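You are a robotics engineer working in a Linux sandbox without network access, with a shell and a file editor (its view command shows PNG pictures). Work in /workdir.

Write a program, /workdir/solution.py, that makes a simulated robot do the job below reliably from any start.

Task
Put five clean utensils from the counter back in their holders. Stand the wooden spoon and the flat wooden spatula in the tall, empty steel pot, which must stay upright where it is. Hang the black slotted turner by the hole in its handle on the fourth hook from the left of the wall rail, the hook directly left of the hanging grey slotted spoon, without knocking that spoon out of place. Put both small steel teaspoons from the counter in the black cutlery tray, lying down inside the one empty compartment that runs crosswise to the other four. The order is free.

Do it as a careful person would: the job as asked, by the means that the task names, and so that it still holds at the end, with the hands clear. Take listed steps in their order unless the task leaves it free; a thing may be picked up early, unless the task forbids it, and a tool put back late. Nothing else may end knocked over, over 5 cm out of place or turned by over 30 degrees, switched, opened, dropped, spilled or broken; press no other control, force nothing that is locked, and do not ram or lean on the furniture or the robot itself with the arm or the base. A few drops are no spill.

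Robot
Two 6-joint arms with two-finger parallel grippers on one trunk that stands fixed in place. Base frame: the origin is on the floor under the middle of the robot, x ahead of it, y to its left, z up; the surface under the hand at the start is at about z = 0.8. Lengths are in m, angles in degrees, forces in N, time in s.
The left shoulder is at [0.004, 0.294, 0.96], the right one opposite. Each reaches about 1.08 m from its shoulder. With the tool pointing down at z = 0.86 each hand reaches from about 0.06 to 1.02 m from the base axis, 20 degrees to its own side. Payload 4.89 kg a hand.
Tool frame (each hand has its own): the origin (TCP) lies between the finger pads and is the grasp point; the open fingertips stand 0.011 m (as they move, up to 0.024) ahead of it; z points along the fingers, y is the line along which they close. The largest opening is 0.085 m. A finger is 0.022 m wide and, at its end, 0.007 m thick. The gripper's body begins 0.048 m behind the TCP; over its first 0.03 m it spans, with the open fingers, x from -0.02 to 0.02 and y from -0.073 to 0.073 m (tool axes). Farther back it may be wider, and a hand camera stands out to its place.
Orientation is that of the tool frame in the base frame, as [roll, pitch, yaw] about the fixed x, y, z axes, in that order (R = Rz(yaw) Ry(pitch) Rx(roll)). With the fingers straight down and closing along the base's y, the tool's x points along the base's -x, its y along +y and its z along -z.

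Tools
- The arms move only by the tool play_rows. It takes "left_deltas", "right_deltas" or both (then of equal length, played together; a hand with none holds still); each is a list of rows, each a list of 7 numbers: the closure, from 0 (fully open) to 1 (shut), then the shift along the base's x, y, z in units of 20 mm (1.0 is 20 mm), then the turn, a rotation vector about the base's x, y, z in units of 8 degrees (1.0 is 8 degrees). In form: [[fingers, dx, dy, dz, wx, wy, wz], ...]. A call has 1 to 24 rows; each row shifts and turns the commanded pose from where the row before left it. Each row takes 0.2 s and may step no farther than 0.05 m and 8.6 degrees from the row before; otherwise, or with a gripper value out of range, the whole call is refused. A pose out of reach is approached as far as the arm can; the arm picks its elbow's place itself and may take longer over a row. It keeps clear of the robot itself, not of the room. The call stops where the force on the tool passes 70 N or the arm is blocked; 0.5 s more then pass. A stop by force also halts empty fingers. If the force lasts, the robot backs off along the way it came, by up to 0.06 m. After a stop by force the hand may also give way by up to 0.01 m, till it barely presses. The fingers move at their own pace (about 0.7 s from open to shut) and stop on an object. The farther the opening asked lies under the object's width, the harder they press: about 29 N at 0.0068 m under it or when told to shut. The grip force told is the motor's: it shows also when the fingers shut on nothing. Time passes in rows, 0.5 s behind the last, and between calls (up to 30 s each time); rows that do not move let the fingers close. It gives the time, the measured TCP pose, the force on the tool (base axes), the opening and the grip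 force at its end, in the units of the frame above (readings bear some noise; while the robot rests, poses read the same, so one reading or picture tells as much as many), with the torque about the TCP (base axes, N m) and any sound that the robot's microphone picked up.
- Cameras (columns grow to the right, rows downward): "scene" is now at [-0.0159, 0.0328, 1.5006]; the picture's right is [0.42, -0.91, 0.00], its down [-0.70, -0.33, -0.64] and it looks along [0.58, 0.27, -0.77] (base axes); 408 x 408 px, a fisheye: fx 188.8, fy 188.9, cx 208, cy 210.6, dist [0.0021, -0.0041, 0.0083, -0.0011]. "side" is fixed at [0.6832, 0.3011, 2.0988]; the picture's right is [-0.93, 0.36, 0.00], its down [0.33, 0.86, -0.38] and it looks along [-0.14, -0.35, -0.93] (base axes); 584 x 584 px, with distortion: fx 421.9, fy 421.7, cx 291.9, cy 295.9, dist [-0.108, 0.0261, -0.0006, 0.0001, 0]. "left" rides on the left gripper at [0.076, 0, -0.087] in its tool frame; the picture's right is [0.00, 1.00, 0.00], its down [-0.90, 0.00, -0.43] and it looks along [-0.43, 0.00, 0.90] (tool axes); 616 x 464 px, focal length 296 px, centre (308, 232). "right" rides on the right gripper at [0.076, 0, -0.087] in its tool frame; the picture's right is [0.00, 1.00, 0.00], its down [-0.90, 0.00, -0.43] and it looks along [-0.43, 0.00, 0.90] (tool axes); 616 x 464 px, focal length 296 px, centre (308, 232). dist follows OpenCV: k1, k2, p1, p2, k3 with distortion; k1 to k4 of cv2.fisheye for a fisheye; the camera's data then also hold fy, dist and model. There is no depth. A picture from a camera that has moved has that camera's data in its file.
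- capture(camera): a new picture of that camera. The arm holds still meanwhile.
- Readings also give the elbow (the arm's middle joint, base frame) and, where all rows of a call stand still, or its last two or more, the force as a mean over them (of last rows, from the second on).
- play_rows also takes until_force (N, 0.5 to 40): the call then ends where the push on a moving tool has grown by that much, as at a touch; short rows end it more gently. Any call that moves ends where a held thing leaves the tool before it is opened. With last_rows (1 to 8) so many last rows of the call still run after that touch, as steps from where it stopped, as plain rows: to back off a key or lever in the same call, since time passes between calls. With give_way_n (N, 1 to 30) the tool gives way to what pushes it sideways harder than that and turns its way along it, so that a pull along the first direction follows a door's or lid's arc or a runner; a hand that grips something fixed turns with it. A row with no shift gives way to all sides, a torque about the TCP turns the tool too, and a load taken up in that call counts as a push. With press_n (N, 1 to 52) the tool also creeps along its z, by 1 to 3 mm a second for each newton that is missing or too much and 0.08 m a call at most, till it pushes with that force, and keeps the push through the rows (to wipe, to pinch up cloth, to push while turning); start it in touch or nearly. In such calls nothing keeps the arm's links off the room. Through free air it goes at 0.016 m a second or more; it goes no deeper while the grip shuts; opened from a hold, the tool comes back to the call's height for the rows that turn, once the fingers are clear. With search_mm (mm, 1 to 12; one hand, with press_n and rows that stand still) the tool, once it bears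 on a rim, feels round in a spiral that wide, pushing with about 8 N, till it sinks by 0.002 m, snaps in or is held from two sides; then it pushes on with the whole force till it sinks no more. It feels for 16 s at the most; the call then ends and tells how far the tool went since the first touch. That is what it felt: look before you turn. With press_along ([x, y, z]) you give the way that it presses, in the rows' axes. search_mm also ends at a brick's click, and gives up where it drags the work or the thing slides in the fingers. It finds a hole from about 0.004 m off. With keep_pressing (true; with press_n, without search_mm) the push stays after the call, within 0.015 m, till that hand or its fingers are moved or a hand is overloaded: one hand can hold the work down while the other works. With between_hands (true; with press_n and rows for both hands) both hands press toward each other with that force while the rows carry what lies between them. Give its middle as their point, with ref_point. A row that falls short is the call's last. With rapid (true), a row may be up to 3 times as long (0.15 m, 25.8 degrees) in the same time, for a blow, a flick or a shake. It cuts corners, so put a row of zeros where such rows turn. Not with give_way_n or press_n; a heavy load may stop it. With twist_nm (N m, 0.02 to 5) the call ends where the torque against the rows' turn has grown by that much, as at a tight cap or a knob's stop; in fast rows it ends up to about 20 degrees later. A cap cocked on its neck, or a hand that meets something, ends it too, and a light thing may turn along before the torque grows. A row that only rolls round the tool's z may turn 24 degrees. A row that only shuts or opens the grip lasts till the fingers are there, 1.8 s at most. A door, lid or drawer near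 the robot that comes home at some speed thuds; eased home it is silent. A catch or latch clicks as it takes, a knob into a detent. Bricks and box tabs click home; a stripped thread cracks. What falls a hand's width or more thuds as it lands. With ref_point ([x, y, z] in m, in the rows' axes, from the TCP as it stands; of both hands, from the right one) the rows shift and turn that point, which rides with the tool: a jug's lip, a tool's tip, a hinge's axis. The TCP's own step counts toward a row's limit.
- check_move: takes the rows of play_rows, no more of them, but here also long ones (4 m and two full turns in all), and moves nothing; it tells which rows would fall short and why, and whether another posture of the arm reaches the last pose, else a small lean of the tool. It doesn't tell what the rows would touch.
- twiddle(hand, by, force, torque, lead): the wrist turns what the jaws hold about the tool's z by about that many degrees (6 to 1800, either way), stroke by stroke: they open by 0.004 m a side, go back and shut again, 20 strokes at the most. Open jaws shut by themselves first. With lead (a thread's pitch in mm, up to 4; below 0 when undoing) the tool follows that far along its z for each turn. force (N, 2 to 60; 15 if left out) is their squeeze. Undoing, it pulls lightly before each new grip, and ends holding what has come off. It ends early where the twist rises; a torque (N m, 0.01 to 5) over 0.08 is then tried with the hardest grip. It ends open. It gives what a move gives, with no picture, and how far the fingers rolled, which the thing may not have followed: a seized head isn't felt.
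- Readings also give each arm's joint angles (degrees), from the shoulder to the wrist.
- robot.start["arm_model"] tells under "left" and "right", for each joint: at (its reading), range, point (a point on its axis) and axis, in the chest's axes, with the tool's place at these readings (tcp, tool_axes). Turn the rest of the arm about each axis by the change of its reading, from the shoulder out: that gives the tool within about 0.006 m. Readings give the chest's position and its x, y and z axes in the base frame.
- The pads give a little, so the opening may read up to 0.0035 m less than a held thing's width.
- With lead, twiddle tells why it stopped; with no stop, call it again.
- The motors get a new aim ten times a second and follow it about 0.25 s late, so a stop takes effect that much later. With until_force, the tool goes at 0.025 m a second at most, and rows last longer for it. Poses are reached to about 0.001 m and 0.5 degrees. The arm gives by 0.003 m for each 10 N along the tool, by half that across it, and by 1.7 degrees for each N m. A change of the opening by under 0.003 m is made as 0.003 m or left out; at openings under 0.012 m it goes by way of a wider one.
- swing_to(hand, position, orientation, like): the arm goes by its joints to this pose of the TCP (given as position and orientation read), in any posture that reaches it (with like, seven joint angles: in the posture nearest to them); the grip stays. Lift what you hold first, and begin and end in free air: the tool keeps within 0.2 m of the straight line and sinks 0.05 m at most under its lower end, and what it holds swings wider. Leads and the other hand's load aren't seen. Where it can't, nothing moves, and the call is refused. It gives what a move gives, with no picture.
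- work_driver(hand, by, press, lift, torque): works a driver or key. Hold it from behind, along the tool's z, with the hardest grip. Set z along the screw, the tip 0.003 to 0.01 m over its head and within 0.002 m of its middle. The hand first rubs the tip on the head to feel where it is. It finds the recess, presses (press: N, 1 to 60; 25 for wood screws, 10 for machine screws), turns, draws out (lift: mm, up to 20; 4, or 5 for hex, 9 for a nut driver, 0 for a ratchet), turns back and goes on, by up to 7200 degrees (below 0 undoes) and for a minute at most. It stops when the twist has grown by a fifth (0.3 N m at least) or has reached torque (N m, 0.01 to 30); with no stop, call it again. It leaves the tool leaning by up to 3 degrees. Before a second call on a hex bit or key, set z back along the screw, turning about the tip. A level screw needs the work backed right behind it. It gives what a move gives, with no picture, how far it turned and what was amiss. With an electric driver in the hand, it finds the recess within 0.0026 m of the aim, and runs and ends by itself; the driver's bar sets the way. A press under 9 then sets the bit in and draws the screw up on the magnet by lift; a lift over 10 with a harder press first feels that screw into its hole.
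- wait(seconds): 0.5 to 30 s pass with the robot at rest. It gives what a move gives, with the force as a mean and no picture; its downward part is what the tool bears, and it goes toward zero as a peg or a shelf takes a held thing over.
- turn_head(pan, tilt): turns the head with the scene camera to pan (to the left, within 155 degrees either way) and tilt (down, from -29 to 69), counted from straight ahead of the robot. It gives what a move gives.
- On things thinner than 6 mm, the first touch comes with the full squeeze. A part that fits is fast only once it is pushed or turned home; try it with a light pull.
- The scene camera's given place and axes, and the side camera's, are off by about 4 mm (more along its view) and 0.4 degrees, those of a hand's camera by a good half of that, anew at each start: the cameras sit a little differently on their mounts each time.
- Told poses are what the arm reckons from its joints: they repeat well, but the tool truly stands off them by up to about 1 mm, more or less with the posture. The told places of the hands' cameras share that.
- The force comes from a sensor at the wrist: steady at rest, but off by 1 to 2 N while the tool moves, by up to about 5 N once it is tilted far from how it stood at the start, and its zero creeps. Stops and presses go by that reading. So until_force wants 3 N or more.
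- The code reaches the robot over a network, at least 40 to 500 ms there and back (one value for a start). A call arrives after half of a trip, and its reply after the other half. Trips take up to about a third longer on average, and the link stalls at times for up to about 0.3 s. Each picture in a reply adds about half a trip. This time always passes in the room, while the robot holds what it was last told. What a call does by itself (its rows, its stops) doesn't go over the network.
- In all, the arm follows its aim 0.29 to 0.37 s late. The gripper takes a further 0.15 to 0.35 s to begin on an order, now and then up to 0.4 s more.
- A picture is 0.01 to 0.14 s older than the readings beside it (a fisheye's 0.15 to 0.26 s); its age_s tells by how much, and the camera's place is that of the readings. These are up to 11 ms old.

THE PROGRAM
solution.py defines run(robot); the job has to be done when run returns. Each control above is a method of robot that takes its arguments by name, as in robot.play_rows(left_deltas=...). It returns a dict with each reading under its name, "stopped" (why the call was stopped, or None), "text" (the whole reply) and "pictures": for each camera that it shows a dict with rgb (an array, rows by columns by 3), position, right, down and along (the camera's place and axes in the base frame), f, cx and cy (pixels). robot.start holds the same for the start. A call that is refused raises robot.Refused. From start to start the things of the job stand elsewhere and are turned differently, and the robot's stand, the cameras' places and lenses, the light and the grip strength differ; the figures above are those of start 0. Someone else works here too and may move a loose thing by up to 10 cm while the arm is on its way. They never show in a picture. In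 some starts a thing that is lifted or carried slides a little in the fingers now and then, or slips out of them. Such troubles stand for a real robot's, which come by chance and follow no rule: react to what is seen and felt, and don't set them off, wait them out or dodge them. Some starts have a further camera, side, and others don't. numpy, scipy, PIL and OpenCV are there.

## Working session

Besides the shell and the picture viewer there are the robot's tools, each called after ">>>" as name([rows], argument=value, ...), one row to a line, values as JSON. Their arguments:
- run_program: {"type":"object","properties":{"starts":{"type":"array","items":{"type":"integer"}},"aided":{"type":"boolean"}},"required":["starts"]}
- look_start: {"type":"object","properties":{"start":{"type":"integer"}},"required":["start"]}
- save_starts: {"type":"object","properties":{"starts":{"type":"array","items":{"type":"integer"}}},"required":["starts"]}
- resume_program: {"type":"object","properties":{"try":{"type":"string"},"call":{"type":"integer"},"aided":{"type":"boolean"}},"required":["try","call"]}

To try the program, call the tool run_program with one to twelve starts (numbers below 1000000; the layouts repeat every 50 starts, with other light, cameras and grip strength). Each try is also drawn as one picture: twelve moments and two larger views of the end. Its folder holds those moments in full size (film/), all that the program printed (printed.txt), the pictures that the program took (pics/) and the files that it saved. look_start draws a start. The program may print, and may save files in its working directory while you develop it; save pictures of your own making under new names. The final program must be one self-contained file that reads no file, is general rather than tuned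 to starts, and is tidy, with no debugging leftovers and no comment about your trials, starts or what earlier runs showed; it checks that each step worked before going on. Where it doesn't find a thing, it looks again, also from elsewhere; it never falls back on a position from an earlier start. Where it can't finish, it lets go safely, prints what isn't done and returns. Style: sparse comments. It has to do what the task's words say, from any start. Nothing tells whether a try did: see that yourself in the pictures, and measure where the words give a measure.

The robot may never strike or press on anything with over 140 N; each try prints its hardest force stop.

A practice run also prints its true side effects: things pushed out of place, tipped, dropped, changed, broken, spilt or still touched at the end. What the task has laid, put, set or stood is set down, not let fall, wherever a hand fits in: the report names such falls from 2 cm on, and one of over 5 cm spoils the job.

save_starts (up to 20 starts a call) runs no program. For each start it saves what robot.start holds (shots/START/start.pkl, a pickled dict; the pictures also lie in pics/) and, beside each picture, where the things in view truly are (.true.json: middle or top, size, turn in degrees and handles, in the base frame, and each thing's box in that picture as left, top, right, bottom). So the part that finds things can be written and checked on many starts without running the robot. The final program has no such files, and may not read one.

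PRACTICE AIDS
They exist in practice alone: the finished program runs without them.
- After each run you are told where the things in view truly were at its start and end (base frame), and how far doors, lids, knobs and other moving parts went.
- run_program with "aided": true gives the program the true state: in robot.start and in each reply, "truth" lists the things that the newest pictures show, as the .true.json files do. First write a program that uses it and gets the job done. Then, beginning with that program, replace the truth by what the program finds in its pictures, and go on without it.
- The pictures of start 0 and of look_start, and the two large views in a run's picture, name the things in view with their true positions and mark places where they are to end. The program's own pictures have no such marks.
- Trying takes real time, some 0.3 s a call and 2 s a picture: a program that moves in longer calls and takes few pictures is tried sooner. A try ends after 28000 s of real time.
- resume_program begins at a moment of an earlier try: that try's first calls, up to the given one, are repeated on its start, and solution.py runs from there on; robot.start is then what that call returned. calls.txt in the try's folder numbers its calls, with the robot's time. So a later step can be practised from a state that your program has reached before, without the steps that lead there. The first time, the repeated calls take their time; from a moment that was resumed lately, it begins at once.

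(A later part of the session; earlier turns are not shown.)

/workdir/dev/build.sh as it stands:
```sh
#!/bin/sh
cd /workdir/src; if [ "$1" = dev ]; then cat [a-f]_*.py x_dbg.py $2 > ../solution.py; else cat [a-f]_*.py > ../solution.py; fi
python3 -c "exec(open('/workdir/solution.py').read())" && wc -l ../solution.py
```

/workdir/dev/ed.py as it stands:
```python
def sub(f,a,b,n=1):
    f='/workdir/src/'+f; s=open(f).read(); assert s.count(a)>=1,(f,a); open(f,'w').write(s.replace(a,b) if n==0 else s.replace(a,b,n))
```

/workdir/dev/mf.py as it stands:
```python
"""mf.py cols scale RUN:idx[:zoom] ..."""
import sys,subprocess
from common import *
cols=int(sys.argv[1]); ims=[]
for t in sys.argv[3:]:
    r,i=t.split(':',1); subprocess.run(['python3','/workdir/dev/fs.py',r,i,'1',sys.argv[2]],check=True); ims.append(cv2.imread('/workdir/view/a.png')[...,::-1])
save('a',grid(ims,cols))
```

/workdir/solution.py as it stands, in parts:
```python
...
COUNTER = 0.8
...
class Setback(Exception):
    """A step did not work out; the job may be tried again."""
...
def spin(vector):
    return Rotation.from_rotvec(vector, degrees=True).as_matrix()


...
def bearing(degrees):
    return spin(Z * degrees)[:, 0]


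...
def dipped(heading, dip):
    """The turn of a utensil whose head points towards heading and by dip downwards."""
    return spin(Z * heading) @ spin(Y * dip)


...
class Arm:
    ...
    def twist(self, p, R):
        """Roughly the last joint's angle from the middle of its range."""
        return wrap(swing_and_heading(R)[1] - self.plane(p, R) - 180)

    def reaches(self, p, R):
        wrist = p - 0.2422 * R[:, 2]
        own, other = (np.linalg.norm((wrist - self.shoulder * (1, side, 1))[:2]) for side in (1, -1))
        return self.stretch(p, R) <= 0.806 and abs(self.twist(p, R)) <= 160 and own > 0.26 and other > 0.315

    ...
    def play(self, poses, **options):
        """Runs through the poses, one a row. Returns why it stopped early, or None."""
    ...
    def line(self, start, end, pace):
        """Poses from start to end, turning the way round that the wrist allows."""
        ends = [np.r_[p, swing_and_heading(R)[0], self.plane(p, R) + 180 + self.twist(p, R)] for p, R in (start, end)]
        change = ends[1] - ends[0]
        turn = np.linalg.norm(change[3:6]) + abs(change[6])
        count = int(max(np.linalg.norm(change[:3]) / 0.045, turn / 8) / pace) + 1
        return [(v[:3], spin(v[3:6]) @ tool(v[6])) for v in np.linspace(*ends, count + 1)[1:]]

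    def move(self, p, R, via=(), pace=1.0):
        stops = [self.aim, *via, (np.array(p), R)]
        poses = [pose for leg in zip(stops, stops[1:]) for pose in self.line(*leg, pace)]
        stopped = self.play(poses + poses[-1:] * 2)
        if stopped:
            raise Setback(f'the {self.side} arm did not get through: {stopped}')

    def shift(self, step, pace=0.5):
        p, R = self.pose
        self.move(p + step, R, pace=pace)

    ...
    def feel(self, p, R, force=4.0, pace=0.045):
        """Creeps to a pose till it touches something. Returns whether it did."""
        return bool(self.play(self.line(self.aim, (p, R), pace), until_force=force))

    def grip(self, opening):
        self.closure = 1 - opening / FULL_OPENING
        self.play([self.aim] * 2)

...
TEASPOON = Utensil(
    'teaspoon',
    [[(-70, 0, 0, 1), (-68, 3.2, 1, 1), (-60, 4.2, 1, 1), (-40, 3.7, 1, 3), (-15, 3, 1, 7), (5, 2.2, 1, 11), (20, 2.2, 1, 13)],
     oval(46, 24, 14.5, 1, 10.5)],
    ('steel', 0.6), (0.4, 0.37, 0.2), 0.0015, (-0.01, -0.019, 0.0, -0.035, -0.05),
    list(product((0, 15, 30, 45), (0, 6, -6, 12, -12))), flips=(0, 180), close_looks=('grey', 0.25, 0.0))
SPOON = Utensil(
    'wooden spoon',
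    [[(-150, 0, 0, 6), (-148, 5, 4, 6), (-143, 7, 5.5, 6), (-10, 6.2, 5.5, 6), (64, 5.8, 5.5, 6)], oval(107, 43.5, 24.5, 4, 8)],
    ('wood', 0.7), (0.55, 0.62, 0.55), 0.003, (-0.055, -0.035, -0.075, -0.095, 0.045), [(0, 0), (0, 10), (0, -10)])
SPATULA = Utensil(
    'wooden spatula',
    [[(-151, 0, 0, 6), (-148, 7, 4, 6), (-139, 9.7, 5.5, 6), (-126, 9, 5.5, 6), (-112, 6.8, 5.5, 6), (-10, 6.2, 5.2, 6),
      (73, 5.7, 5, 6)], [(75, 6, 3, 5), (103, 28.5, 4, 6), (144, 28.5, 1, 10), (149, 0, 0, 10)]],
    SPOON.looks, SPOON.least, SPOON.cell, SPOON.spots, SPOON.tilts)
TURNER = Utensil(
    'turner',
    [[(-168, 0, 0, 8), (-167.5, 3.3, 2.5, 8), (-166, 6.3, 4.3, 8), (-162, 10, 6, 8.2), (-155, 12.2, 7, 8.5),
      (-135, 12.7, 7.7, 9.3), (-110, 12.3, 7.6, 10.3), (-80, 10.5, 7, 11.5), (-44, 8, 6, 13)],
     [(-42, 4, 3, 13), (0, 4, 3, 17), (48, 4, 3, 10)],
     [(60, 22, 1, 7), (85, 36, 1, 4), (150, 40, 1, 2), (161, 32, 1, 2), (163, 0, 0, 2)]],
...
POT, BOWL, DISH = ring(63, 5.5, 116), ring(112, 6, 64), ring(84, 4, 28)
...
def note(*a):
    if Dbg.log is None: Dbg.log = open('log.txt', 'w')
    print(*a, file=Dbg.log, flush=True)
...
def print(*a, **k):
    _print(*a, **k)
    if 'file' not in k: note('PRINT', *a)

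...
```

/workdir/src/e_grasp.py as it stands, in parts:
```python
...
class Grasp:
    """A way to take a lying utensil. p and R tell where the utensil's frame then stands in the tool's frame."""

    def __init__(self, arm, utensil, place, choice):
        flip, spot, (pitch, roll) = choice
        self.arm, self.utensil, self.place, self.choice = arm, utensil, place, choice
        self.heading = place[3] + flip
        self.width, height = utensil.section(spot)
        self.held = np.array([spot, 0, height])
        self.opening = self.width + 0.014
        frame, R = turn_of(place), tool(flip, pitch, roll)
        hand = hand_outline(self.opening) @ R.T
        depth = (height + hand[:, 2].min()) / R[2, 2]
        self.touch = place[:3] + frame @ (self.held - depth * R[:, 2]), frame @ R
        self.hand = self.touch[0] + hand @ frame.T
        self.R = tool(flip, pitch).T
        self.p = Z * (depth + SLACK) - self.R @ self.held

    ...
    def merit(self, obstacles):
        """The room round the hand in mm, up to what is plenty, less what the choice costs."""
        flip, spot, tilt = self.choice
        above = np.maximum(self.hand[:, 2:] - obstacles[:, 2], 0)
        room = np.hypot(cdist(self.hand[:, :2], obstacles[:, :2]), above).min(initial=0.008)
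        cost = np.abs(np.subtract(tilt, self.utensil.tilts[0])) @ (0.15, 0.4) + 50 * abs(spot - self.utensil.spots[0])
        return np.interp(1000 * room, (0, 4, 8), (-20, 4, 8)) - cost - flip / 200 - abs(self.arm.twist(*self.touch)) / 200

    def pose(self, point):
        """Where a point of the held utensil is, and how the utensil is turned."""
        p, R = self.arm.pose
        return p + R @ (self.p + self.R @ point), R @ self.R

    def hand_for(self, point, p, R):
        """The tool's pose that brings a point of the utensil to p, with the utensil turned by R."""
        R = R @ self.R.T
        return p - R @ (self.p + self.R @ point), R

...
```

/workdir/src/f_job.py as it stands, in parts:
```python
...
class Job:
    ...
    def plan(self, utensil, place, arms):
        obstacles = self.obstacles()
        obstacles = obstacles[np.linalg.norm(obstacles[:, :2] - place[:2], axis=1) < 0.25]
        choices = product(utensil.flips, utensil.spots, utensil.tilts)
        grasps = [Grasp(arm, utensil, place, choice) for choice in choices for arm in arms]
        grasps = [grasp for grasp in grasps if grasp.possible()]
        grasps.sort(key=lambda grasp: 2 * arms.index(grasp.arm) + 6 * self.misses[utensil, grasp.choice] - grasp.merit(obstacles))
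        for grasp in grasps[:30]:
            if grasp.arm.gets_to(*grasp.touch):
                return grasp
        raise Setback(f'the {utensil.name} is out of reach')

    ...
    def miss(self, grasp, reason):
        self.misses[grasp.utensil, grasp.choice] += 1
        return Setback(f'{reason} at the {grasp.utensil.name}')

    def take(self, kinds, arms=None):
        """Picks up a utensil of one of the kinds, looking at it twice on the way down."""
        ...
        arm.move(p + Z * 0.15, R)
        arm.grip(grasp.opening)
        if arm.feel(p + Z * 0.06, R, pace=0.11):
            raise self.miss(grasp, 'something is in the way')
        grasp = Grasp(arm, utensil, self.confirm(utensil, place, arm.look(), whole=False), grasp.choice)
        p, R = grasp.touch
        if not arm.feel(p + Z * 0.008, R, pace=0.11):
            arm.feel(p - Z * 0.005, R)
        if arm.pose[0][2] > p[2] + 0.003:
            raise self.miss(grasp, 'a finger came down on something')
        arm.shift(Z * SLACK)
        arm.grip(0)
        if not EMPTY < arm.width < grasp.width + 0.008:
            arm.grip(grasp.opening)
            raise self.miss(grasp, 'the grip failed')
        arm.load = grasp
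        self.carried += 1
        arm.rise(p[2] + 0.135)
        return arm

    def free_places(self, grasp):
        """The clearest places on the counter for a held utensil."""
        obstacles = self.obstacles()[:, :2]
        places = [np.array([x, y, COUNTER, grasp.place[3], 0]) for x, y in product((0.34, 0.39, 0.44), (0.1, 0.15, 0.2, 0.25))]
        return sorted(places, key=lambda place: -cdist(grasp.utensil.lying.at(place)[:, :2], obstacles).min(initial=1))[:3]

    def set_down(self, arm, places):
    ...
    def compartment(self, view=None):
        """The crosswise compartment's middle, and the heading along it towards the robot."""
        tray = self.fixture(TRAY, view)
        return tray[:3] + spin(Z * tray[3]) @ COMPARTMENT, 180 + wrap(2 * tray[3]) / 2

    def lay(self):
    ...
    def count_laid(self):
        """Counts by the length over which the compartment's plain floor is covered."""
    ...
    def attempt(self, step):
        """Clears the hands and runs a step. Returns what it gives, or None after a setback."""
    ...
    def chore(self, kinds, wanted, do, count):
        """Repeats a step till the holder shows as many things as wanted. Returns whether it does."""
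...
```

```bash
cd /workdir; for r in 020_start26 020_start30; do echo == $r; grep -E "^PRINT (DROP|truth)|^raised|^plan|confirm|stopped|^shot.*take" runs/$r/log.txt | sed 's/stopped in.*/STOP/; s/  */ /g; s/score confirm<take/conf/' | cut -c1-170 | head -48; done
```

```text
== 020_start26
plan teaspoon [ 0.5871 0.069 0.8 216.0027 0. ] left (0, -0.01, (0, 0)) 7.7
shot 8 take left
 conf 0.7 [ 0.5881 0.0697 0.8 215.7691 0. ]
plan teaspoon [ 0.5881 0.0697 0.8 215.7691 0. ] left (0, -0.01, (0, 0)) 7.7
shot 9 take left
 conf 0.65 [ 0.5881 0.0697 0.8 216.0225 0. ]
78 l feel<take [0.5966 0.0753 0.8246] err [ 0.4 -0.3 5.7] F [-0.3 -0.2 1.7] w 0.02 j7 56.6 STOP
PRINT DROP (0.135, 0, 180)
raised [ 0.5257 -0.1412 0.9337] 14.8 0.31@(0.521,-0.141,0.835,183,34) 0.16@(0.543,-0.142,0.842,0,-11) 0.07@(0.458,-0.103,0.837,-180,10) 0.05@(0.412,-0.264,0.813,87,0) 0.0
PRINT truth [([0.517, -0.142, 0.843], -177.0, 34), ([0.602, -0.296, 0.807], -56.0, 0)] count 0
plan teaspoon [ 0.5211 -0.1408 0.8351 182.61 34.2953] right (0, -0.05, (0, 0)) 5.9
shot 17 take right
 conf 0.49 [ 0.5207 -0.1408 0.8351 182.61 34.2953]
plan teaspoon [ 0.5207 -0.1408 0.8351 182.61 34.2953] right (0, -0.05, (0, 0)) 5.9
shot 18 take right
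 conf 0.63 [ 0.5207 -0.1415 0.8351 181.7193 34.2953]
PRINT DROP (0.03, 0.04, 150)
raised [ 0.5257 -0.1412 0.9337] 20.8 0.23@(0.420,-0.080,0.806,-176,-7) 0.07@(0.412,-0.264,0.813,89,-10) 0.05@(0.528,-0.184,0.842,-95,5) 0.03@(0.634,-0.068,0.803,178,3) 0.
raised [ 0.4201 -0.1026 0.9346] 20.5 0.22@(0.420,-0.080,0.806,-176,-7) 0.10@(0.449,-0.076,0.809,8,12) 0.05@(0.326,-0.094,0.816,2,10) 0.04@(0.479,-0.064,0.806,16,8) 0.03@(
PRINT truth [([0.42, -0.082, 0.815], -176.0, 7), ([0.602, -0.296, 0.807], -56.0, 0)] count 0
plan teaspoon [ 0.4203 -0.0805 0.806 -176.4344 -7.2099] right (180, -0.019, (30, 0)) -16.3
shot 28 take right
 conf 0.64 [ 0.4198 -0.0825 0.806 -176.8254 -7.2099]
plan teaspoon [ 0.4198 -0.0825 0.806 -176.8254 -7.2099] right (0, -0.035, (30, 0)) -15.5
shot 29 take right
 conf 0.52 [ 0.4197 -0.081 0.806 -175.9013 -7.2099]
295 r feel<take [ 0.4719 -0.0797 0.8685] err [ 1.5 -2.3 34.6] F [ 0.4 -0.2 0.9] w 0.0207 j7 13.4 STOP
raised [ 0.5257 -0.1412 0.9337] 22.7 0.16@(0.420,-0.081,0.805,-176,-5) 0.02@(0.610,0.044,0.863,-63,13) 0.01@(0.417,-0.104,0.841,-2,4) 0.01@(0.535,-0.243,0.828,86,20) 0.01
raised [ 0.4201 -0.1026 0.9346] 23.7 0.16@(0.420,-0.081,0.805,-176,-5) 0.06@(0.458,-0.078,0.801,4,17) 0.02@(0.488,0.157,0.907,-154,-3) 0.01@(0.327,-0.099,0.831,9,30) 0.00
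PRINT truth [([0.42, -0.082, 0.815], -176.0, 7), ([0.602, -0.296, 0.807], -56.0, 0)] count 0
plan teaspoon [ 0.42 -0.0806 0.8047 -176.3419 -5.4353] right (0, -0.01, (0, 0)) -16.1
shot 39 take right
 conf 0.74 [ 0.4198 -0.0811 0.8047 -176.3419 -5.4353]
plan teaspoon [ 0.4198 -0.0811 0.8047 -176.3419 -5.4353] right (0, -0.01, (0, 0)) -17.5
shot 40 take right
 conf 0.68 [ 0.4199 -0.0816 0.8047 -176.1369 -5.4353]
383 r feel<take [ 0.4326 -0.0806 0.8689] err [ 0.5 0.1 33.4] F [0.8 0.1 0.7] w 0.0191 j7 22.3 STOP
raised [ 0.5257 -0.1412 0.9337] 20.7 0.30@(0.418,-0.081,0.806,-176,-7) 0.13@(0.475,-0.077,0.803,4,10) 0.12@(0.414,-0.268,0.806,84,2) 0.05@(0.419,-0.105,0.841,-3,4) 0.04@(
raised [ 0.4201 -0.1026 0.9346] 23.2 0.24@(0.421,-0.081,0.805,-176,-6) 0.13@(0.458,-0.078,0.795,4,23) 0.05@(0.531,-0.185,0.838,-91,9) 0.04@(0.324,-0.174,0.834,179,9) 0.03
PRINT truth [([0.42, -0.082, 0.815], -176.0, 7), ([0.602, -0.296, 0.807], -56.0, 0)] count 0
plan teaspoon [ 0.4175 -0.0806 0.8064 -175.8932 -7.3328] right (180, -0.01, (15, 0)) -12.7
shot 50 take right
 conf 0.63 [ 0.42 -0.0823 0.8064 -176.9082 -7.3328]
plan teaspoon [ 0.42 -0.0823 0.8064 -176.9082 -7.3328] right (0, -0.019, (0, 0)) -15.2
shot 51 take right
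 conf 0.61 [ 0.4199 -0.0814 0.8064 -176.136 -7.3328]
480 r feel<take [ 0.4419 -0.0805 0.8689] err [ 0.1 -0.6 33.3] F [ 0. -0.6 0.2] w 0.0205 j7 21.3 STOP
raised [ 0.5257 -0.1412 0.9337] 24.5 0.20@(0.421,-0.081,0.809,-176,-4) 0.05@(0.454,-0.081,0.804,0,15) 0.02@(0.416,-0.267,0.808,81,2) 0.01@(0.460,-0.100,0.835,177,10) 0.00
== 020_start30
plan teaspoon [ 0.508 0.1149 0.8 179.9486 0. ] left (0, -0.01, (0, 0)) 7.9
shot 8 take left
 conf 0.7 [ 0.5087 0.1146 0.8 179.5656 0. ]
plan teaspoon [ 0.5087 0.1146 0.8 179.5656 0. ] left (0, -0.01, (0, 0)) 7.9
shot 9 take left
 conf 0.58 [ 0.5087 0.1149 0.8 179.0724 0. ]
78 l feel<take [0.5192 0.1142 0.8238] err [ 0.5 -0.5 4.9] F [ 0.2 -0.1 0.5] w 0.0192 j7 18.5 STOP
PRINT DROP (0.15, 0.01, 170)
raised [ 0.5377 -0.0817 0.934 ] 13.2 0.33@(0.513,-0.069,0.834,-166,32) 0.15@(0.541,-0.066,0.843,7,-6) 0.05@(0.492,-0.053,0.838,-0,6) 0.04@(0.454,-0.052,0.835,179,12) 0.04
PRINT truth [([0.511, -0.071, 0.841], -168.0, 32), ([0.62, -0.208, 0.807], -125.0, 0)] count 0
plan teaspoon [ 0.5133 -0.0688 0.834 -166.3727 32.2077] right (0, -0.05, (0, 0)) 5.9
shot 17 take right
 conf 0.56 [ 0.513 -0.0703 0.834 -167.6946 32.2077]
plan teaspoon [ 0.513 -0.0703 0.834 -167.6946 32.2077] right (0, -0.05, (0, 0)) 5.9
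shot 18 take right
 conf 0.64 [ 0.5129 -0.07 0.834 -167.7936 32.2077]
PRINT DROP (0.0, 0.045, 200)
raised [ 0.5377 -0.0817 0.934 ] 21.1 0.05@(0.534,-0.011,0.806,-3,-2) 0.04@(0.623,-0.018,0.804,-180,4) 0.04@(0.481,-0.215,0.808,83,1) 0.03@(0.580,-0.009,0.809,-0,5) 0.02@(
raised [ 0.3887 -0.0469 0.9339] 22.9 0.14@(0.403,-0.059,0.837,-101,36) 0.04@(0.455,-0.150,0.837,88,17) 0.04@(0.519,-0.008,0.810,178,2) 0.03@(0.386,-0.158,0.846,91,8) 0.02
PRINT truth [([0.403, -0.064, 0.845], -101.0, 36), ([0.62, -0.208, 0.807], -125.0, 0)] count 0
plan teaspoon [ 0.4031 -0.0592 0.8372 -101.1457 36.1265] right (0, -0.05, (0, 0)) 5.7
shot 28 take right
 conf 0.58 [ 0.4031 -0.0625 0.8372 -100.4398 36.1265]
plan teaspoon [ 0.4031 -0.0625 0.8372 -100.4398 36.1265] right (0, -0.05, (0, 0)) 5.7
shot 29 take right
 conf 0.64 [ 0.403 -0.0625 0.8372 -101.1119 36.1265]
PRINT DROP (0.4, -0.14, 150)
raised [ 0.5377 -0.0817 0.934 ] 22.4 0.01@(0.661,-0.006,0.790,175,5) 0.01@(0.552,0.104,0.862,156,-7) 0.00@(0.554,0.128,0.886,145,-12) -0.00@(0.642,0.002,0.798,169,-3) -0.
raised [ 0.7868 -0.2317 0.9343] 23.5 0.00@(0.765,-0.317,0.807,0,6) -0.00@(0.832,-0.311,0.810,6,4) -0.00@(0.715,-0.317,0.807,180,7) -0.00@(0.753,-0.155,0.798,-172,-4) -0.0
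PRINT truth [([0.805, -0.247, 0.825], 150.0, 13), ([0.62, -0.208, 0.807], -125.0, 0)] count 0
plan teaspoon [ 0.6174 -0.2065 0.8 235.2434 0. ] right (0, -0.01, (0, 0)) 7.8
shot 39 take right
 conf 0.77 [ 0.6186 -0.2094 0.8 235.4769 0. ]
plan teaspoon [ 0.6186 -0.2094 0.8 235.4769 0. ] right (0, -0.01, (0, 0)) 7.8
shot 40 take right
 conf 0.69 [ 0.618 -0.209 0.8 236.0819 0. ]
402 r feel<take [ 0.6238 -0.2014 0.824 ] err [ 0.2 -0.7 5.1] F [-0.2 0. 1.1] w 0.0195 j7 -47.6 STOP
421 r feel<lay [ 0.3627 -0.09 0.829 ] err [1.2 0.8 4.3] F [ 0. -0.3 0.6] w 0.0069 j7 24.4 STOP
PRINT truth [([0.805, -0.247, 0.825], 150.0, 13), ([0.355, -0.091, 0.811], -175.0, 0)] count 1
raised [ 0.5377 -0.0817 0.934 ] 21.9 0.07@(0.413,-0.084,0.803,6,1) 0.06@(0.403,-0.051,0.836,2,10) 0.06@(0.428,-0.053,0.838,-0,9) 0.06@(0.511,-0.206,0.808,97,-1) 0.03@(0.6
raised [ 0.7868 -0.2317 0.9343] 21.1 0.03@(0.674,-0.049,0.861,-53,26) 0.03@(0.899,-0.247,0.807,-97,4) 0.02@(0.867,-0.316,0.809,1,1) 0.02@(0.846,-0.350,0.791,172,5) 0.02@(
plan teaspoon [ 0.1778 -0.1003 0.8 271.3373 0. ] right (0, -0.01, (0, 0)) 7.8
shot 51 take right
 conf 0.22 [ 0.1734 -0.1086 0.8 273.366 0. ]
raised [ 0.5377 -0.0817 0.934 ] 22.9 0.03@(0.631,-0.009,0.804,1,5) 0.02@(0.604,-0.003,0.801,176,-5) 0.02@(0.517,-0.209,0.800,-91,5) 0.00@(0.563,0.111,0.879,146,-17) 0.00@
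raised [ 0.7868 -0.2317 0.9343] 22.3 0.05@(0.844,-0.111,0.813,-154,9) 0.03@(0.821,-0.347,0.793,170,4) 0.02@(0.685,-0.053,0.860,8,42) 0.02@(0.865,-0.316,0.809,1,2) 0.00@(0
PRINT truth [([0.805, -0.247, 0.825], 150.0, 13), ([0.355, -0.091, 0.811], -175.0, 0)] count 1
plan teaspoon [ 0.5451 0.6141 0.8 259.2759 0. ] left (0, -0.019, (0, 0)) 7.3
```

```bash
cd /workdir; grep -E "^shot" runs/020_start30/log.txt | sed -n '31,39p' | tr '\n' ';'; python dev/mf.py 3 0.8 020_start26:18 020_start26:39:2 020_start26:40 020_start30:33 020_start30:35 020_start30:37
```

```text
shot 30 survey left;shot 31 survey left;shot 32 survey left;shot 33 survey left;shot 34 survey right;shot 35 survey right;shot 36 survey right;shot 37 survey right;shot 38 count_laid right;
```

View /workdir/view/a.png

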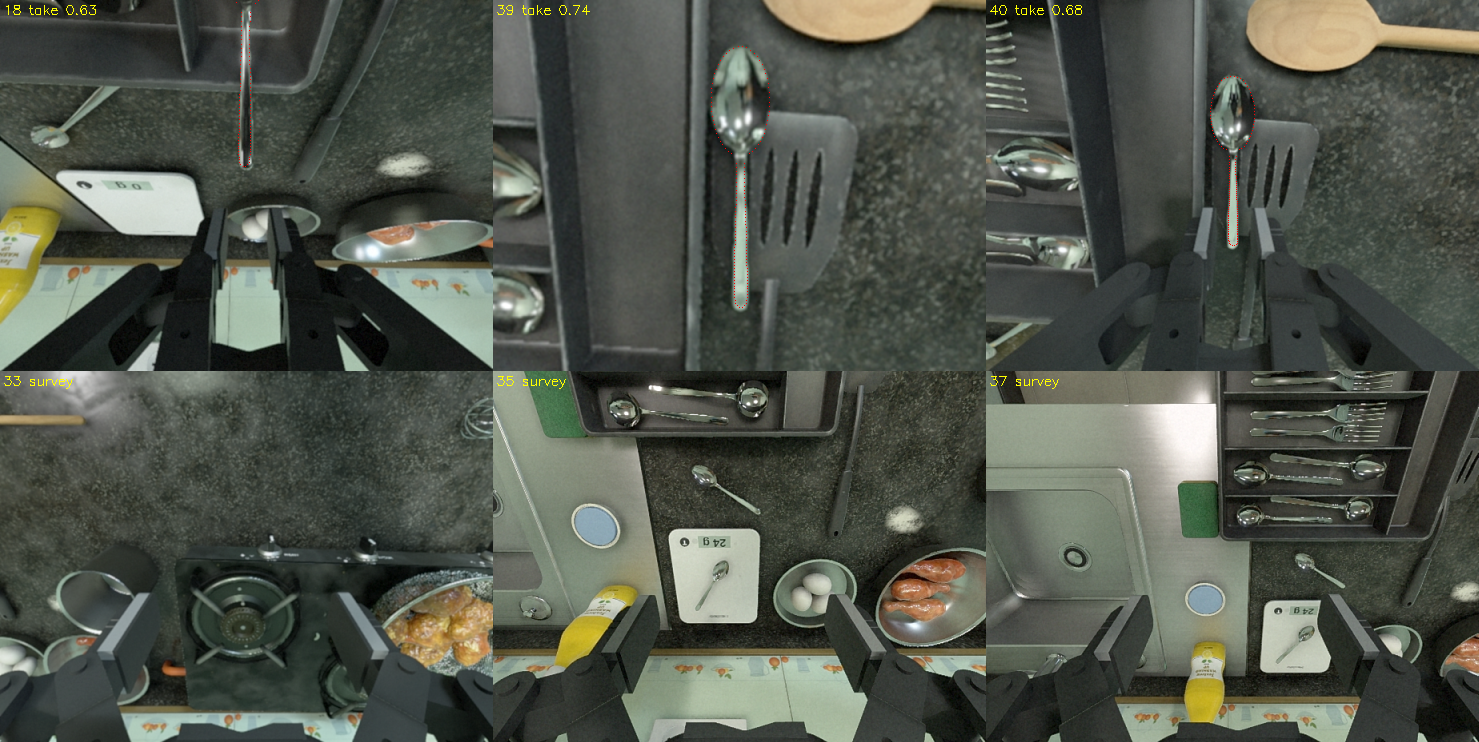

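```bash
cd /workdir/dev; python - <<'E'
from ed import sub
sub('e_grasp.py','''    """A way to take a lying utensil. p and R tell where the utensil's frame then stands in the tool's frame."""
''','''    """A way to take a lying utensil, or to drag it with the shut fingers set crosswise on it.
    p and R tell where the utensil's frame then stands in the tool's frame."""
''')
sub('e_grasp.py',"        self.opening = self.width + 0.014\n","        self.drags = abs(flip) == 90\n        self.opening = 0 if self.drags else self.width + 0.014\n")
sub('e_grasp.py','''        cost = np.abs(np.subtract(tilt, self.utensil.tilts[0])) @ (0.15, 0.4) + 50 * abs(spot - self.utensil.spots[0])
        return np.interp(1000 * room, (0, 4, 8), (-20, 4, 8)) - cost - flip / 200 - abs(self.arm.twist(*self.touch)) / 200
''','''        cost = 9 + 0.15 * abs(tilt[0]) if self.drags else np.abs(np.subtract(tilt, self.utensil.tilts[0])) @ (0.15, 0.4) + flip / 200
        cost += 50 * abs(spot - self.utensil.spots[0]) + abs(self.arm.twist(*self.touch)) / 200
        return np.interp(1000 * room, (0, 4, 8), (-20, 4, 8)) - cost
''')
sub('f_job.py','''        choices = product(utensil.flips, utensil.spots, utensil.tilts)
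''','''        choices = [*product(utensil.flips, utensil.spots, utensil.tilts),
                   *product((90, -90), utensil.spots, product((0, 8, -8, 16, -16), [0]))]
''')
sub('f_job.py','''        if arm.pose[0][2] > p[2] + 0.003:
            raise self.miss(grasp, 'a finger came down on something')
''','''        if arm.pose[0][2] > p[2] + (0.02 if grasp.drags else 0.003):
            raise self.miss(grasp, 'a finger came down on something')
        if grasp.drags:
            self.drag(grasp)
            raise Setback(f'the {utensil.name} had to be drawn clear first')
''')
sub('f_job.py','''    def free_places(self, grasp):
        """The clearest places on the counter for a held utensil."""
        obstacles = self.obstacles()[:, :2]
        places = [np.array([x, y, COUNTER, grasp.place[3], 0]) for x, y in product((0.34, 0.39, 0.44), (0.1, 0.15, 0.2, 0.25))]
        return sorted(places, key=lambda place: -cdist(grasp.utensil.lying.at(place)[:, :2], obstacles).min(initial=1))[:3]
''','''    def room(self, utensil, place):
        return cdist(utensil.lying.at(place)[:, :2], self.obstacles()[:, :2]).min(initial=1)

    def drag(self, grasp):
        ways = [np.r_[bearing(grasp.place[3] + turn), 0, 0] for turn in range(0, 360, 30)]
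        way = max(ways, key=lambda way: sum(self.room(grasp.utensil, grasp.place + length * way) for length in (0.01, 0.02, 0.035)))
        grasp.arm.shift(Z * -0.0012)
        grasp.arm.feel(grasp.arm.aim[0] + 0.035 * way[:3], grasp.arm.aim[1], force=12, pace=0.06)
        grasp.arm.shift(Z * 0.02)

    def free_places(self, grasp):
        """The clearest places on the counter for a held utensil."""
        places = [np.array([x, y, COUNTER, grasp.place[3], 0]) for x, y in product((0.34, 0.39, 0.44), (0.1, 0.15, 0.2, 0.25))]
        return sorted(places, key=lambda place: -self.room(grasp.utensil, place))[:3]
''')
E
cat > ../src/x_drop.py <<'E'

# (dx, dy, height, yaw, roll) from the compartment's middle
DROPS = [[(0.0, 0.06, 0.03, 180, 0), (0.162, -0.1, 0.03, 90, 0), (0.15, 0.16, 0.08, 180, 80), (0.15, 0.16, 0.08, 180, -80), None,
          (0.16, -0.07, 0.13, 130, 0), (0.12, 0, 0.13, 0, 0)],
         [(0.15, 0.16, 0.13, 180, 80), (0.02, 0.05, 0.07, 180, 25), (0.175, 0, 0.13, 190, 0), (0.05, 0, 0.13, 100, 0), None,
          (0.145, -0.02, 0.13, 140, 0), (0.07, 0.035, 0.13, 160, 0), (0.04, 0, 0.13, 180, 0)]]
def run(robot):
    job = Job(robot); kinds = [TEASPOON, SPATULA, SPOON]
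    job.chore([TURNER] + kinds, 1, job.hang, job.count_hung)
    todo = list(DROPS[int(job.fixtures[POT][1] > 0.25)])
    def do():
        if not todo or todo[0] is None:
            job.lay(); del todo[:1]; return
        middle, heading = job.compartment()
        arm = job.take([TEASPOON]); g = arm.load; d = todo.pop(0)
        def at(h, flip): return g.hand_for(np.zeros(3), middle + (d[0], d[1], h), dipped(d[3] + flip, 0) @ spin(X * d[4]))
        flip = 0 if arm.reaches(*at(d[2], 0)) else 180
        arm.move(*at(0.15, flip), pace=0.7); arm.feel(*at(d[2], flip), pace=0.11); note('PRINT DROP', d)
        arm.grip(0.014); arm.grip(0.02); arm.play(arm.line(arm.aim, at(0.15, flip), 0.5)); arm.grip(0)
    def count():
        n = job.count_laid()
        note('PRINT truth', [(t['centre'], t['yaw'], t['tilt']) for t in job.left.readings.get('truth', []) if t['name'] == 'teaspoon'], 'count', n)
        return 0 if todo else n
    for _ in range(2):
        before = len(todo)
        ok = job.chore(kinds, 2, do, count)
        if ok or len(todo) == before: break
    print(ok)
    job.attempt(job.clear_hands)
E
./build.sh dev; cat ../src/x_drop.py >> ../solution.py; cd ..; python -c "import solution"
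```

```text
1104 ../solution.py
```

>>> run_program(starts=[26,30], aided=true)

```text
start 26: the program ran to its end; ended at 1640 s after 606 calls; force stops 0; side effects: none; picture: runs/021_start26/film.png
truly, at the start (base frame, m): wooden spoon middle [0.32, 0.07, 0.808], turned -90.0 degrees; oil pot top [0.483, 0.221, 0.804], turned -147.0 degrees; wooden spatula middle [0.24, 0.07, 0.806], turned -90.0 degrees; turner middle [0.54, -0.06, 0.81], turned 180.0 degrees; fourth utensil rail hook top [0.887, -0.107, 1.405], turned -90.0 degrees; teaspoon middle [0.586, 0.068, 0.807], turned -144.0 degrees; cutlery tray top [0.39, -0.142, 0.804], turned 0.0 degrees; teaspoon middle [0.602, -0.296, 0.807], turned -56.0 degrees; slotted spoon middle [0.888, -0.2, 1.247], turned 173.0 degrees
truly, at the end (base frame, m): wooden spoon middle [0.32, 0.07, 0.808], turned -90.0 degrees; oil pot top [0.483, 0.221, 0.804], turned -147.0 degrees; wooden spatula middle [0.24, 0.07, 0.806], turned -90.0 degrees; turner middle [0.889, -0.107, 1.246], turned -6.0 degrees; fourth utensil rail hook top [0.887, -0.107, 1.405], turned -90.0 degrees; teaspoon middle [0.351, -0.142, 0.812], turned -175.0 degrees; cutlery tray top [0.382, -0.143, 0.804], turned 0.0 degrees; teaspoon middle [0.45, 0.042, 0.805], turned 9.0 degrees; slotted spoon middle [0.888, -0.2, 1.247], turned 173.0 degrees; right burner knob middle [0.511, 0.507, 0.858], turned to -0.0 degrees (shut 0.0, open 170.0); middle burner knob middle [0.517, 0.67, 0.858], turned to -0.0 degrees (shut 0.0, open 170.0); fried drumstick middle [0.566, 0.747, 0.936], turned -91.0 degrees; fried thigh middle [0.616, 0.697, 0.938], turned -91.0 degrees; mesh colander middle [0.61, 0.757, 0.945],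 turned -91.0 degrees; sponge middle [0.488, -0.495, 0.816]; pan support middle [0.631, 0.461, 0.912], turned -94.0 degrees
truly, parts that move: right burner knob turns from 0 (shut) to 170 (open) degrees: -0 at the start, -0 to -0 on the way, -0 at the end; middle burner knob turns from 0 (shut) to 170 (open) degrees: -0 at the start, -0 to -0 on the way, -0 at the end; socket switch turns from -7 (shut) to 7 (open) degrees: -7 at the start, -7 to -7 on the way, -7 at the end; second socket switch turns from -7 (shut) to 7 (open) degrees: 7 at the start, 7 to 7 on the way, 7 at the end; top right unit drawer slides from 0 (shut) to 595 (open) mm: 0 at the start, 0 to 0 on the way, 0 at the end; kitchen scale tare button slides from 0 (shut) to 2 (open) mm: -0 at the start, -0 to -0 on the way, -0 at the end
Setback: the teaspoon slipped out
Setback: the teaspoon slipped out
Setback: the teaspoon slipped out
Setback: the teaspoon slipped out
Setback: the teaspoon slipped out
Setback: the teaspoon slipped out
Setback: the teaspoon is not where it was
Setback: the teaspoon is not where it was
Setback: the teaspoon is not where it was
Setback: the teaspoon is not where it was
Setback: something is in the way at the teaspoon
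Setback: the teaspoon is not where it was
Setback: something is in the way at the teaspoon
Setback: something is in the way at the teaspoon
Setback: the teaspoon is not where it was
False

start 30: the program ran to its end; ended at 1405 s after 529 calls; force stops 0; side effects: none; picture: runs/021_start30/film.png
truly, at the start (base frame, m): wooden spoon middle [0.32, 0.12, 0.808], turned -90.0 degrees; oil pot top [0.587, 0.277, 0.804], turned -164.0 degrees; wooden spatula middle [0.24, 0.12, 0.806], turned -90.0 degrees; turner middle [0.54, -0.01, 0.81], turned -180.0 degrees; fourth utensil rail hook top [0.887, -0.057, 1.405], turned -90.0 degrees; teaspoon middle [0.509, 0.114, 0.807], turned 179.0 degrees; cutlery tray top [0.39, -0.092, 0.804], turned 0.0 degrees; teaspoon middle [0.62, -0.208, 0.807], turned -125.0 degrees; slotted spoon middle [0.888, -0.15, 1.247], turned 173.0 degrees; soup spoon middle [0.505, -0.293, 0.813], turned -96.0 degrees; soup spoon middle [0.479, -0.233, 0.813], turned 84.0 degrees; spoon middle [0.436, -0.293, 0.813], turned -96.0 degrees; cutlery tray middle [0.39, -0.23, 0.825], turned 0.0 degrees; spoon middle [0.412, -0.233, 0.813], turned 84.0 degrees; fork middle [0.369, -0.263, 0.815], turned 89.0 degrees; sponge middle [0.488, -0.445, 0.816]
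truly, at the end (base frame, m): wooden spoon middle [0.32, 0.12, 0.808], turned -90.0 degrees; oil pot top [0.587, 0.277, 0.804], turned -164.0 degrees; wooden spatula middle [0.24, 0.12, 0.806], turned -90.0 degrees; turner middle [0.888, -0.057, 1.246], turned -15.0 degrees; fourth utensil rail hook top [0.887, -0.057, 1.405], turned -90.0 degrees; teaspoon middle [0.453, -0.102, 0.811], turned -177.0 degrees; cutlery tray top [0.39, -0.092, 0.804], turned 0.0 degrees; teaspoon middle [0.35, -0.094, 0.811], turned -175.0 degrees; slotted spoon middle [0.888, -0.15, 1.247], turned 173.0 degrees; right burner knob middle [0.511, 0.557, 0.858], turned to -0.0 degrees (shut 0.0, open 170.0); middle burner knob middle [0.517, 0.72, 0.858], turned to -0.0 degrees (shut 0.0, open 170.0); pan support middle [0.632, 0.511, 0.912], turned -94.0 degrees; fried thigh middle [0.615, 0.739, 0.938], turned -90.0 degrees; fried drumstick middle [0.565, 0.788, 0.936], turned -90.0 degrees; sponge middle [0.488, -0.445, 0.816]; mesh colander middle [0.609, 0.798, 0.945], turned -90.0 degrees
truly, parts that move: right burner knob turns from 0 (shut) to 170 (open) degrees: -0 at the start, -0 to -0 on the way, -0 at the end; middle burner knob turns from 0 (shut) to 170 (open) degrees: -0 at the start, -0 to -0 on the way, -0 at the end; socket switch turns from -7 (shut) to 7 (open) degrees: -7 at the start, -7 to -7 on the way, -7 at the end; second socket switch turns from -7 (shut) to 7 (open) degrees: 7 at the start, 7 to 7 on the way, 7 at the end; kitchen scale tare button slides from 0 (shut) to 2 (open) mm: -0 at the start, -0 to -0 on the way, -0 at the end; top right unit drawer slides from 0 (shut) to 595 (open) mm: 0 at the start, 0 to 0 on the way, 0 at the end; second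 right unit drawer slides from 0 (shut) to 595 (open) mm: 0 at the start, 0 to 0 on the way, 0 at the end
Setback: the teaspoon slipped out
Setback: the teaspoon had to be drawn clear first
Setback: the teaspoon slipped out
Setback: the teaspoon slipped out
Setback: the teaspoon slipped out
Setback: the teaspoon does not go into the compartment
Setback: the teaspoon slipped out
Setback: the teaspoon is not where it was
Setback: the teaspoon slipped out
Setback: the teaspoon slipped out
True
```

```bash
cd /workdir; cat > dev/dl.sh <<'E'
#!/bin/sh
awk '/count_hung/{f=1} f' /workdir/runs/$1/log.txt | grep -E "^PRINT (DROP|truth|Setback)|^plan tea|^raised|drag|grip<take.*w 0.00|find 0.07" | sed -E 's/stopped in.*/STOP/; s/  */ /g; s/^(raised) \[[^]]*\] [0-9.]+ ([^ ]+ [^ ]+).*/\1 \2/; s/^(find) 0.07 [0-9.]+ ([^ ]+ [^ ]+).*/\1 \2/; s/PRINT //; s/^[0-9]+ . grip<take.* w ([0-9.]+).*/w \1/' | awk '/^plan/{p=$0; next} p{print p; p=""} {print}' | cut -c1-130
E
chmod +x dev/dl.sh; dev/dl.sh 021_start30
```

```text
plan teaspoon [ 0.6186 -0.2096 0.8 235.4146 0. ] right (0, -0.01, (0, 0)) 7.8
w 0.0072
DROP (0.15, 0.16, 0.13, 180, 80)
Setback: the teaspoon slipped out
raised 0.46@(0.475,0.092,0.799,-14,1) 0.21@(0.450,0.096,0.797,171,15)
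find 2.95@(0.504,0.115,180) 2.89@(0.475,0.092,346)
truth [([0.509, 0.114, 0.807], 179.0, 0), ([0.476, 0.091, 0.807], -16.0, 13)] count 0
plan teaspoon [ 0.5069 0.1147 0.8 180.0429 0. ] left (-90, -0.01, (0, 0)) -1.5
321 l move<drag [0.5165 0.1153 0.834 ] err [0. 0. 1.] F [0.4 0. 3.5] w 0.0 j7 -70.3 
325 l feel<drag [0.5334 0.1447 0.8339] err [-0.5 -1. 0.6] F [-0.8 -0.9 2.9] w 0.0 j7 -73.9 
326 l move<drag [0.5327 0.1438 0.8533] err [-0.7 -0.9 -0.6] F [-0.4 0. -0.2] w 0.0 j7 -73.7 
Setback: the teaspoon had to be drawn clear first
raised 0.40@(0.476,0.091,0.799,-15,-1) 0.35@(0.522,0.141,0.799,179,0)
find 3.60@(0.477,0.092,345) 3.27@(0.522,0.143,180)
truth [([0.523, 0.141, 0.807], -179.0, 18), ([0.476, 0.091, 0.807], -16.0, 13)] count 0
plan teaspoon [ 0.4755 0.0909 0.8 345.3423 0. ] left (180, -0.01, (0, 0)) 7.0
w 0.0072
DROP (0.02, 0.05, 0.07, 180, 25)
Setback: the teaspoon slipped out
raised 0.30@(0.438,0.012,0.796,131,0) 0.10@(0.477,-0.035,0.792,-51,10)
raised 0.40@(0.522,0.142,0.799,179,0) 0.30@(0.438,0.012,0.796,131,-0)
find 3.58@(0.521,0.142,179) 2.86@(0.438,0.014,131)
truth [([0.523, 0.141, 0.807], -179.0, 18), ([0.438, 0.011, 0.807], 132.0, 18)] count 0
plan teaspoon [ 0.5237 0.1409 0.8 179.6852 0. ] left (0, -0.01, (0, 0)) 7.9
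w 0.0072
DROP (0.175, 0, 0.13, 190, 0)
Setback: the teaspoon slipped out
raised 0.43@(0.438,0.013,0.796,131,0) 0.26@(0.502,-0.107,0.829,143,26)
raised 0.43@(0.438,0.012,0.795,131,0) 0.15@(0.460,-0.012,0.794,-48,9)
find 3.75@(0.438,0.013,131) 0.80@(0.796,-0.355,359)
truth [([0.5, -0.106, 0.837], 141.0, 28), ([0.438, 0.011, 0.807], 132.0, 18)] count 0
plan teaspoon [ 0.4372 0.0118 0.8 131.3036 0. ] left (0, -0.01, (0, 0)) 7.9
w 0.0072
DROP (0.05, 0, 0.13, 100, 0)
Setback: the teaspoon slipped out
raised 0.24@(0.502,-0.108,0.829,143,27) 0.24@(0.437,-0.096,0.845,99,-4)
raised 0.23@(0.437,-0.096,0.845,98,-4) 0.08@(0.431,-0.051,0.868,98,-18)
find 0.99@(0.391,-0.074,6) 0.71@(0.529,0.547,89)
truth [([0.5, -0.106, 0.837], 141.0, 28), ([0.439, -0.097, 0.853], 99.0, 6)] count 0
plan teaspoon [ 0.5038 -0.1075 0.8291 142.4315 26.5868] right (0, -0.05, (30, 0)) 0.6
w 0.0093
Setback: the teaspoon does not go into the compartment
raised 0.29@(0.439,-0.096,0.844,99,-5) 0.22@(0.500,-0.106,0.828,143,27)
raised 0.29@(0.439,-0.096,0.844,99,-5) 0.10@(0.427,-0.064,0.863,108,-20)
find 1.16@(0.821,-0.357,358) 0.93@(0.541,0.636,262)
truth [([0.499, -0.106, 0.837], 142.0, 28), ([0.44, -0.097, 0.853], 98.0, 14)] count 0
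plan teaspoon [ 0.4406 -0.0962 0.844 99.2848 -4.8873] right (0, 0.0, (0, 0)) 7.0
w 0.0063
truth [([0.499, -0.106, 0.837], 142.0, 28), ([0.351, -0.091, 0.811], -176.0, 5)] count 2
raised 0.27@(0.500,-0.106,0.828,143,27) 0.14@(0.522,-0.121,0.834,-35,-4)
raised 0.02@(0.656,0.155,0.792,-83,1) 0.02@(0.560,0.220,0.897,-47,17)
find 0.68@(0.537,0.551,85) 0.63@(0.551,0.627,90)
plan teaspoon [ 0.5023 -0.1072 0.8285 142.9274 26.7839] right (0, -0.05, (30, 0)) 0.1
w 0.0093
DROP (0.145, -0.02, 0.13, 140, 0)
Setback: the teaspoon slipped out
raised 0.05@(0.352,-0.090,0.802,-176,2) 0.03@(0.555,-0.054,0.789,104,-7)
raised 0.10@(0.471,-0.157,0.861,-108,-25) 0.05@(0.492,-0.166,0.827,-88,3)
find 0.79@(0.533,0.620,267) 0.77@(0.552,0.804,88)
truth [([0.485, -0.118, 0.843], 72.0, 35), ([0.351, -0.091, 0.811], -176.0, 5)] count 2
plan teaspoon [ 0.5329 0.6202 0.8 266.7196 0. ] left (0, -0.01, (0, 0)) 7.8
Setback: the teaspoon is not where it was
raised 0.18@(0.482,-0.121,0.836,74,34) 0.17@(0.347,-0.091,0.804,-176,-6)
raised 0.18@(0.483,-0.120,0.836,74,34) 0.11@(0.475,-0.141,0.847,-109,-17)
find 0.67@(0.178,-0.093,272) 0.63@(0.178,-0.069,272)
truth [([0.485, -0.118, 0.843], 72.0, 35), ([0.351, -0.091, 0.811], -176.0, 5)] count 2
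plan teaspoon [ 0.4851 -0.1198 0.8355 74.0433 33.8093] right (0, -0.05, (0, 0)) 5.3
w 0.0093
DROP (0.07, 0.035, 0.13, 160, 0)
Setback: the teaspoon slipped out
raised 0.08@(0.350,-0.091,0.803,-174,-7) 0.07@(0.494,-0.012,0.799,178,0)
raised 0.06@(0.494,-0.012,0.799,178,-0) 0.06@(0.389,-0.085,0.797,178,-3)
find 2.78@(0.493,-0.012,177) 0.74@(0.546,0.615,258)
truth [([0.495, -0.014, 0.807], 179.0, 18), ([0.351, -0.091, 0.811], -176.0, 5)] count 1
plan teaspoon [ 0.4942 -0.0128 0.8 178.2229 0. ] right (0, -0.01, (0, 6)) 4.0
w 0.0072
DROP (0.04, 0, 0.13, 180, 0)
Setback: the teaspoon slipped out
raised 0.09@(0.397,-0.085,0.797,7,0) 0.08@(0.346,-0.092,0.802,-172,-2)
raised 0.09@(0.398,-0.085,0.797,7,0) 0.06@(0.454,-0.101,0.802,-174,-2)
find 1.23@(0.863,-0.354,361) 0.95@(0.538,0.618,266)
truth [([0.453, -0.102, 0.811], -177.0, 13), ([0.35, -0.094, 0.811], -175.0, 13)] count 2
```

```bash
cd /workdir; dev/dl.sh 021_start26 | head -62
```

```text
plan teaspoon [ 0.5875 0.0698 0.8 216.1181 0. ] left (0, -0.01, (0, 0)) 7.7
w 0.0071
Setback: the teaspoon slipped out
raised 0.41@(0.502,-0.041,0.799,-176,1) 0.05@(0.409,-0.025,0.799,-23,2)
find 3.21@(0.502,-0.042,185) 2.84@(0.601,-0.296,304)
truth [([0.501, -0.042, 0.807], -177.0, 13), ([0.602, -0.296, 0.807], -56.0, 0)] count 0
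plan teaspoon [ 0.5013 -0.0411 0.8 184.1904 0. ] right (0, -0.01, (0, 0)) 7.9
w 0.0071
DROP (0.162, -0.1, 0.03, 90, 0)
Setback: the teaspoon slipped out
raised 0.01@(0.393,-0.103,0.838,-1,9) 0.01@(0.492,-0.103,0.838,0,8)
raised 0.31@(0.559,-0.251,0.799,94,1) 0.16@(0.470,-0.264,0.807,90,-4)
find 3.58@(0.603,-0.296,304) 3.50@(0.557,-0.252,93)
truth [([0.558, -0.252, 0.807], 96.0, 18), ([0.602, -0.296, 0.807], -56.0, 0)] count 0
plan teaspoon [ 0.601 -0.2965 0.8 304.1181 0. ] right (0, -0.01, (0, 0)) 7.4
w 0.0071
DROP (0.15, 0.16, 0.08, 180, 80)
Setback: the teaspoon slipped out
raised 0.27@(0.454,0.034,0.797,-6,11) 0.14@(0.427,0.038,0.797,173,-1)
raised 0.27@(0.454,0.033,0.796,-5,9) 0.14@(0.426,0.038,0.798,173,-1)
find 3.37@(0.557,-0.252,94) 1.77@(0.452,0.033,345)
truth [([0.558, -0.252, 0.807], 96.0, 18), ([0.452, 0.033, 0.808], -7.0, 176)] count 0
plan teaspoon [ 0.5584 -0.2526 0.8 94.6587 0. ] right (0, -0.01, (0, 12)) 2.8
w 0.0071
DROP (0.15, 0.16, 0.08, 180, -80)
Setback: the teaspoon slipped out
raised 0.24@(0.454,0.041,0.795,3,2) 0.13@(0.419,0.038,0.793,-175,5)
raised 0.47@(0.610,-0.012,0.798,-95,1) 0.24@(0.454,0.041,0.795,3,2)
find 4.03@(0.609,-0.013,264) 1.54@(0.451,0.044,5)
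truth [([0.608, -0.012, 0.807], -97.0, 13), ([0.45, 0.042, 0.805], 9.0, 155)] count 0
plan teaspoon [ 0.608 -0.012 0.8 263.9055 0. ] right (0, -0.01, (0, 0)) 7.7
w 0.0071
Setback: the teaspoon slipped out
raised 0.18@(0.453,0.041,0.793,4,2) 0.07@(0.406,0.036,0.793,-173,6)
raised 0.52@(0.608,-0.006,0.798,-98,1) 0.35@(0.605,-0.026,0.806,-100,-10)
find 4.49@(0.608,-0.006,262) 1.29@(0.449,0.044,5)
truth [([0.607, -0.007, 0.807], -100.0, 13), ([0.45, 0.042, 0.805], 9.0, 155)] count 0
plan teaspoon [ 0.6064 -0.007 0.8 261.665 0. ] right (0, -0.01, (0, 0)) 7.7
w 0.0071
Setback: the teaspoon slipped out
raised 0.21@(0.455,0.041,0.794,3,3) 0.10@(0.427,0.039,0.793,-175,5)
raised 0.15@(0.564,0.023,0.793,-124,11) 0.13@(0.592,0.070,0.798,64,-3)
find 2.51@(0.579,0.046,234) 1.49@(0.451,0.044,5)
truth [([0.578, 0.044, 0.808], -122.0, 176), ([0.45, 0.042, 0.805], 9.0, 155)] count 0
plan teaspoon [ 0.5749 0.0404 0.8 238.4822 0. ] left (0, -0.01, (0, 0)) 7.6
w 0.0069
truth [([0.351, -0.142, 0.812], -175.0, 176), ([0.45, 0.042, 0.805], 9.0, 155)] count 1
raised 0.21@(0.451,0.043,0.798,7,1) 0.09@(0.407,0.037,0.796,-174,3)
raised 0.08@(0.545,-0.109,0.793,92,5) 0.06@(0.545,0.060,0.794,-168,-3)
find 1.50@(0.450,0.043,5) 0.80@(0.541,0.498,90)
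plan teaspoon [0.45 0.0426 0.8 5.4619 0. ] left (0, -0.01, (0, 0)) 7.3
Setback: the teaspoon is not where it was
raised 0.19@(0.453,0.041,0.794,3,3) 0.07@(0.429,0.039,0.792,-173,5)
raised 0.09@(0.542,0.072,0.798,-154,-1) 0.04@(0.541,0.041,0.806,169,7)
find 1.21@(0.451,0.044,5) 0.94@(0.536,0.580,269)
truth [([0.351, -0.142, 0.812], -175.0, 176), ([0.45, 0.042, 0.805], 9.0, 155)] count 1
plan teaspoon [ 0.5362 0.58 0.8 268.5995 0. ] left (0, -0.01, (0, 0)) 7.7
Setback: the teaspoon is not where it was
raised 0.25@(0.453,0.044,0.796,7,1) 0.11@(0.420,0.038,0.792,-175,5)
raised 0.24@(0.456,0.041,0.793,3,5) 0.08@(0.545,0.057,0.800,-173,0)
find 1.67@(0.451,0.043,5) 0.76@(0.546,0.585,260)
truth [([0.351, -0.142, 0.812], -175.0, 176), ([0.45, 0.042, 0.805], 9.0, 155)] count 1
```

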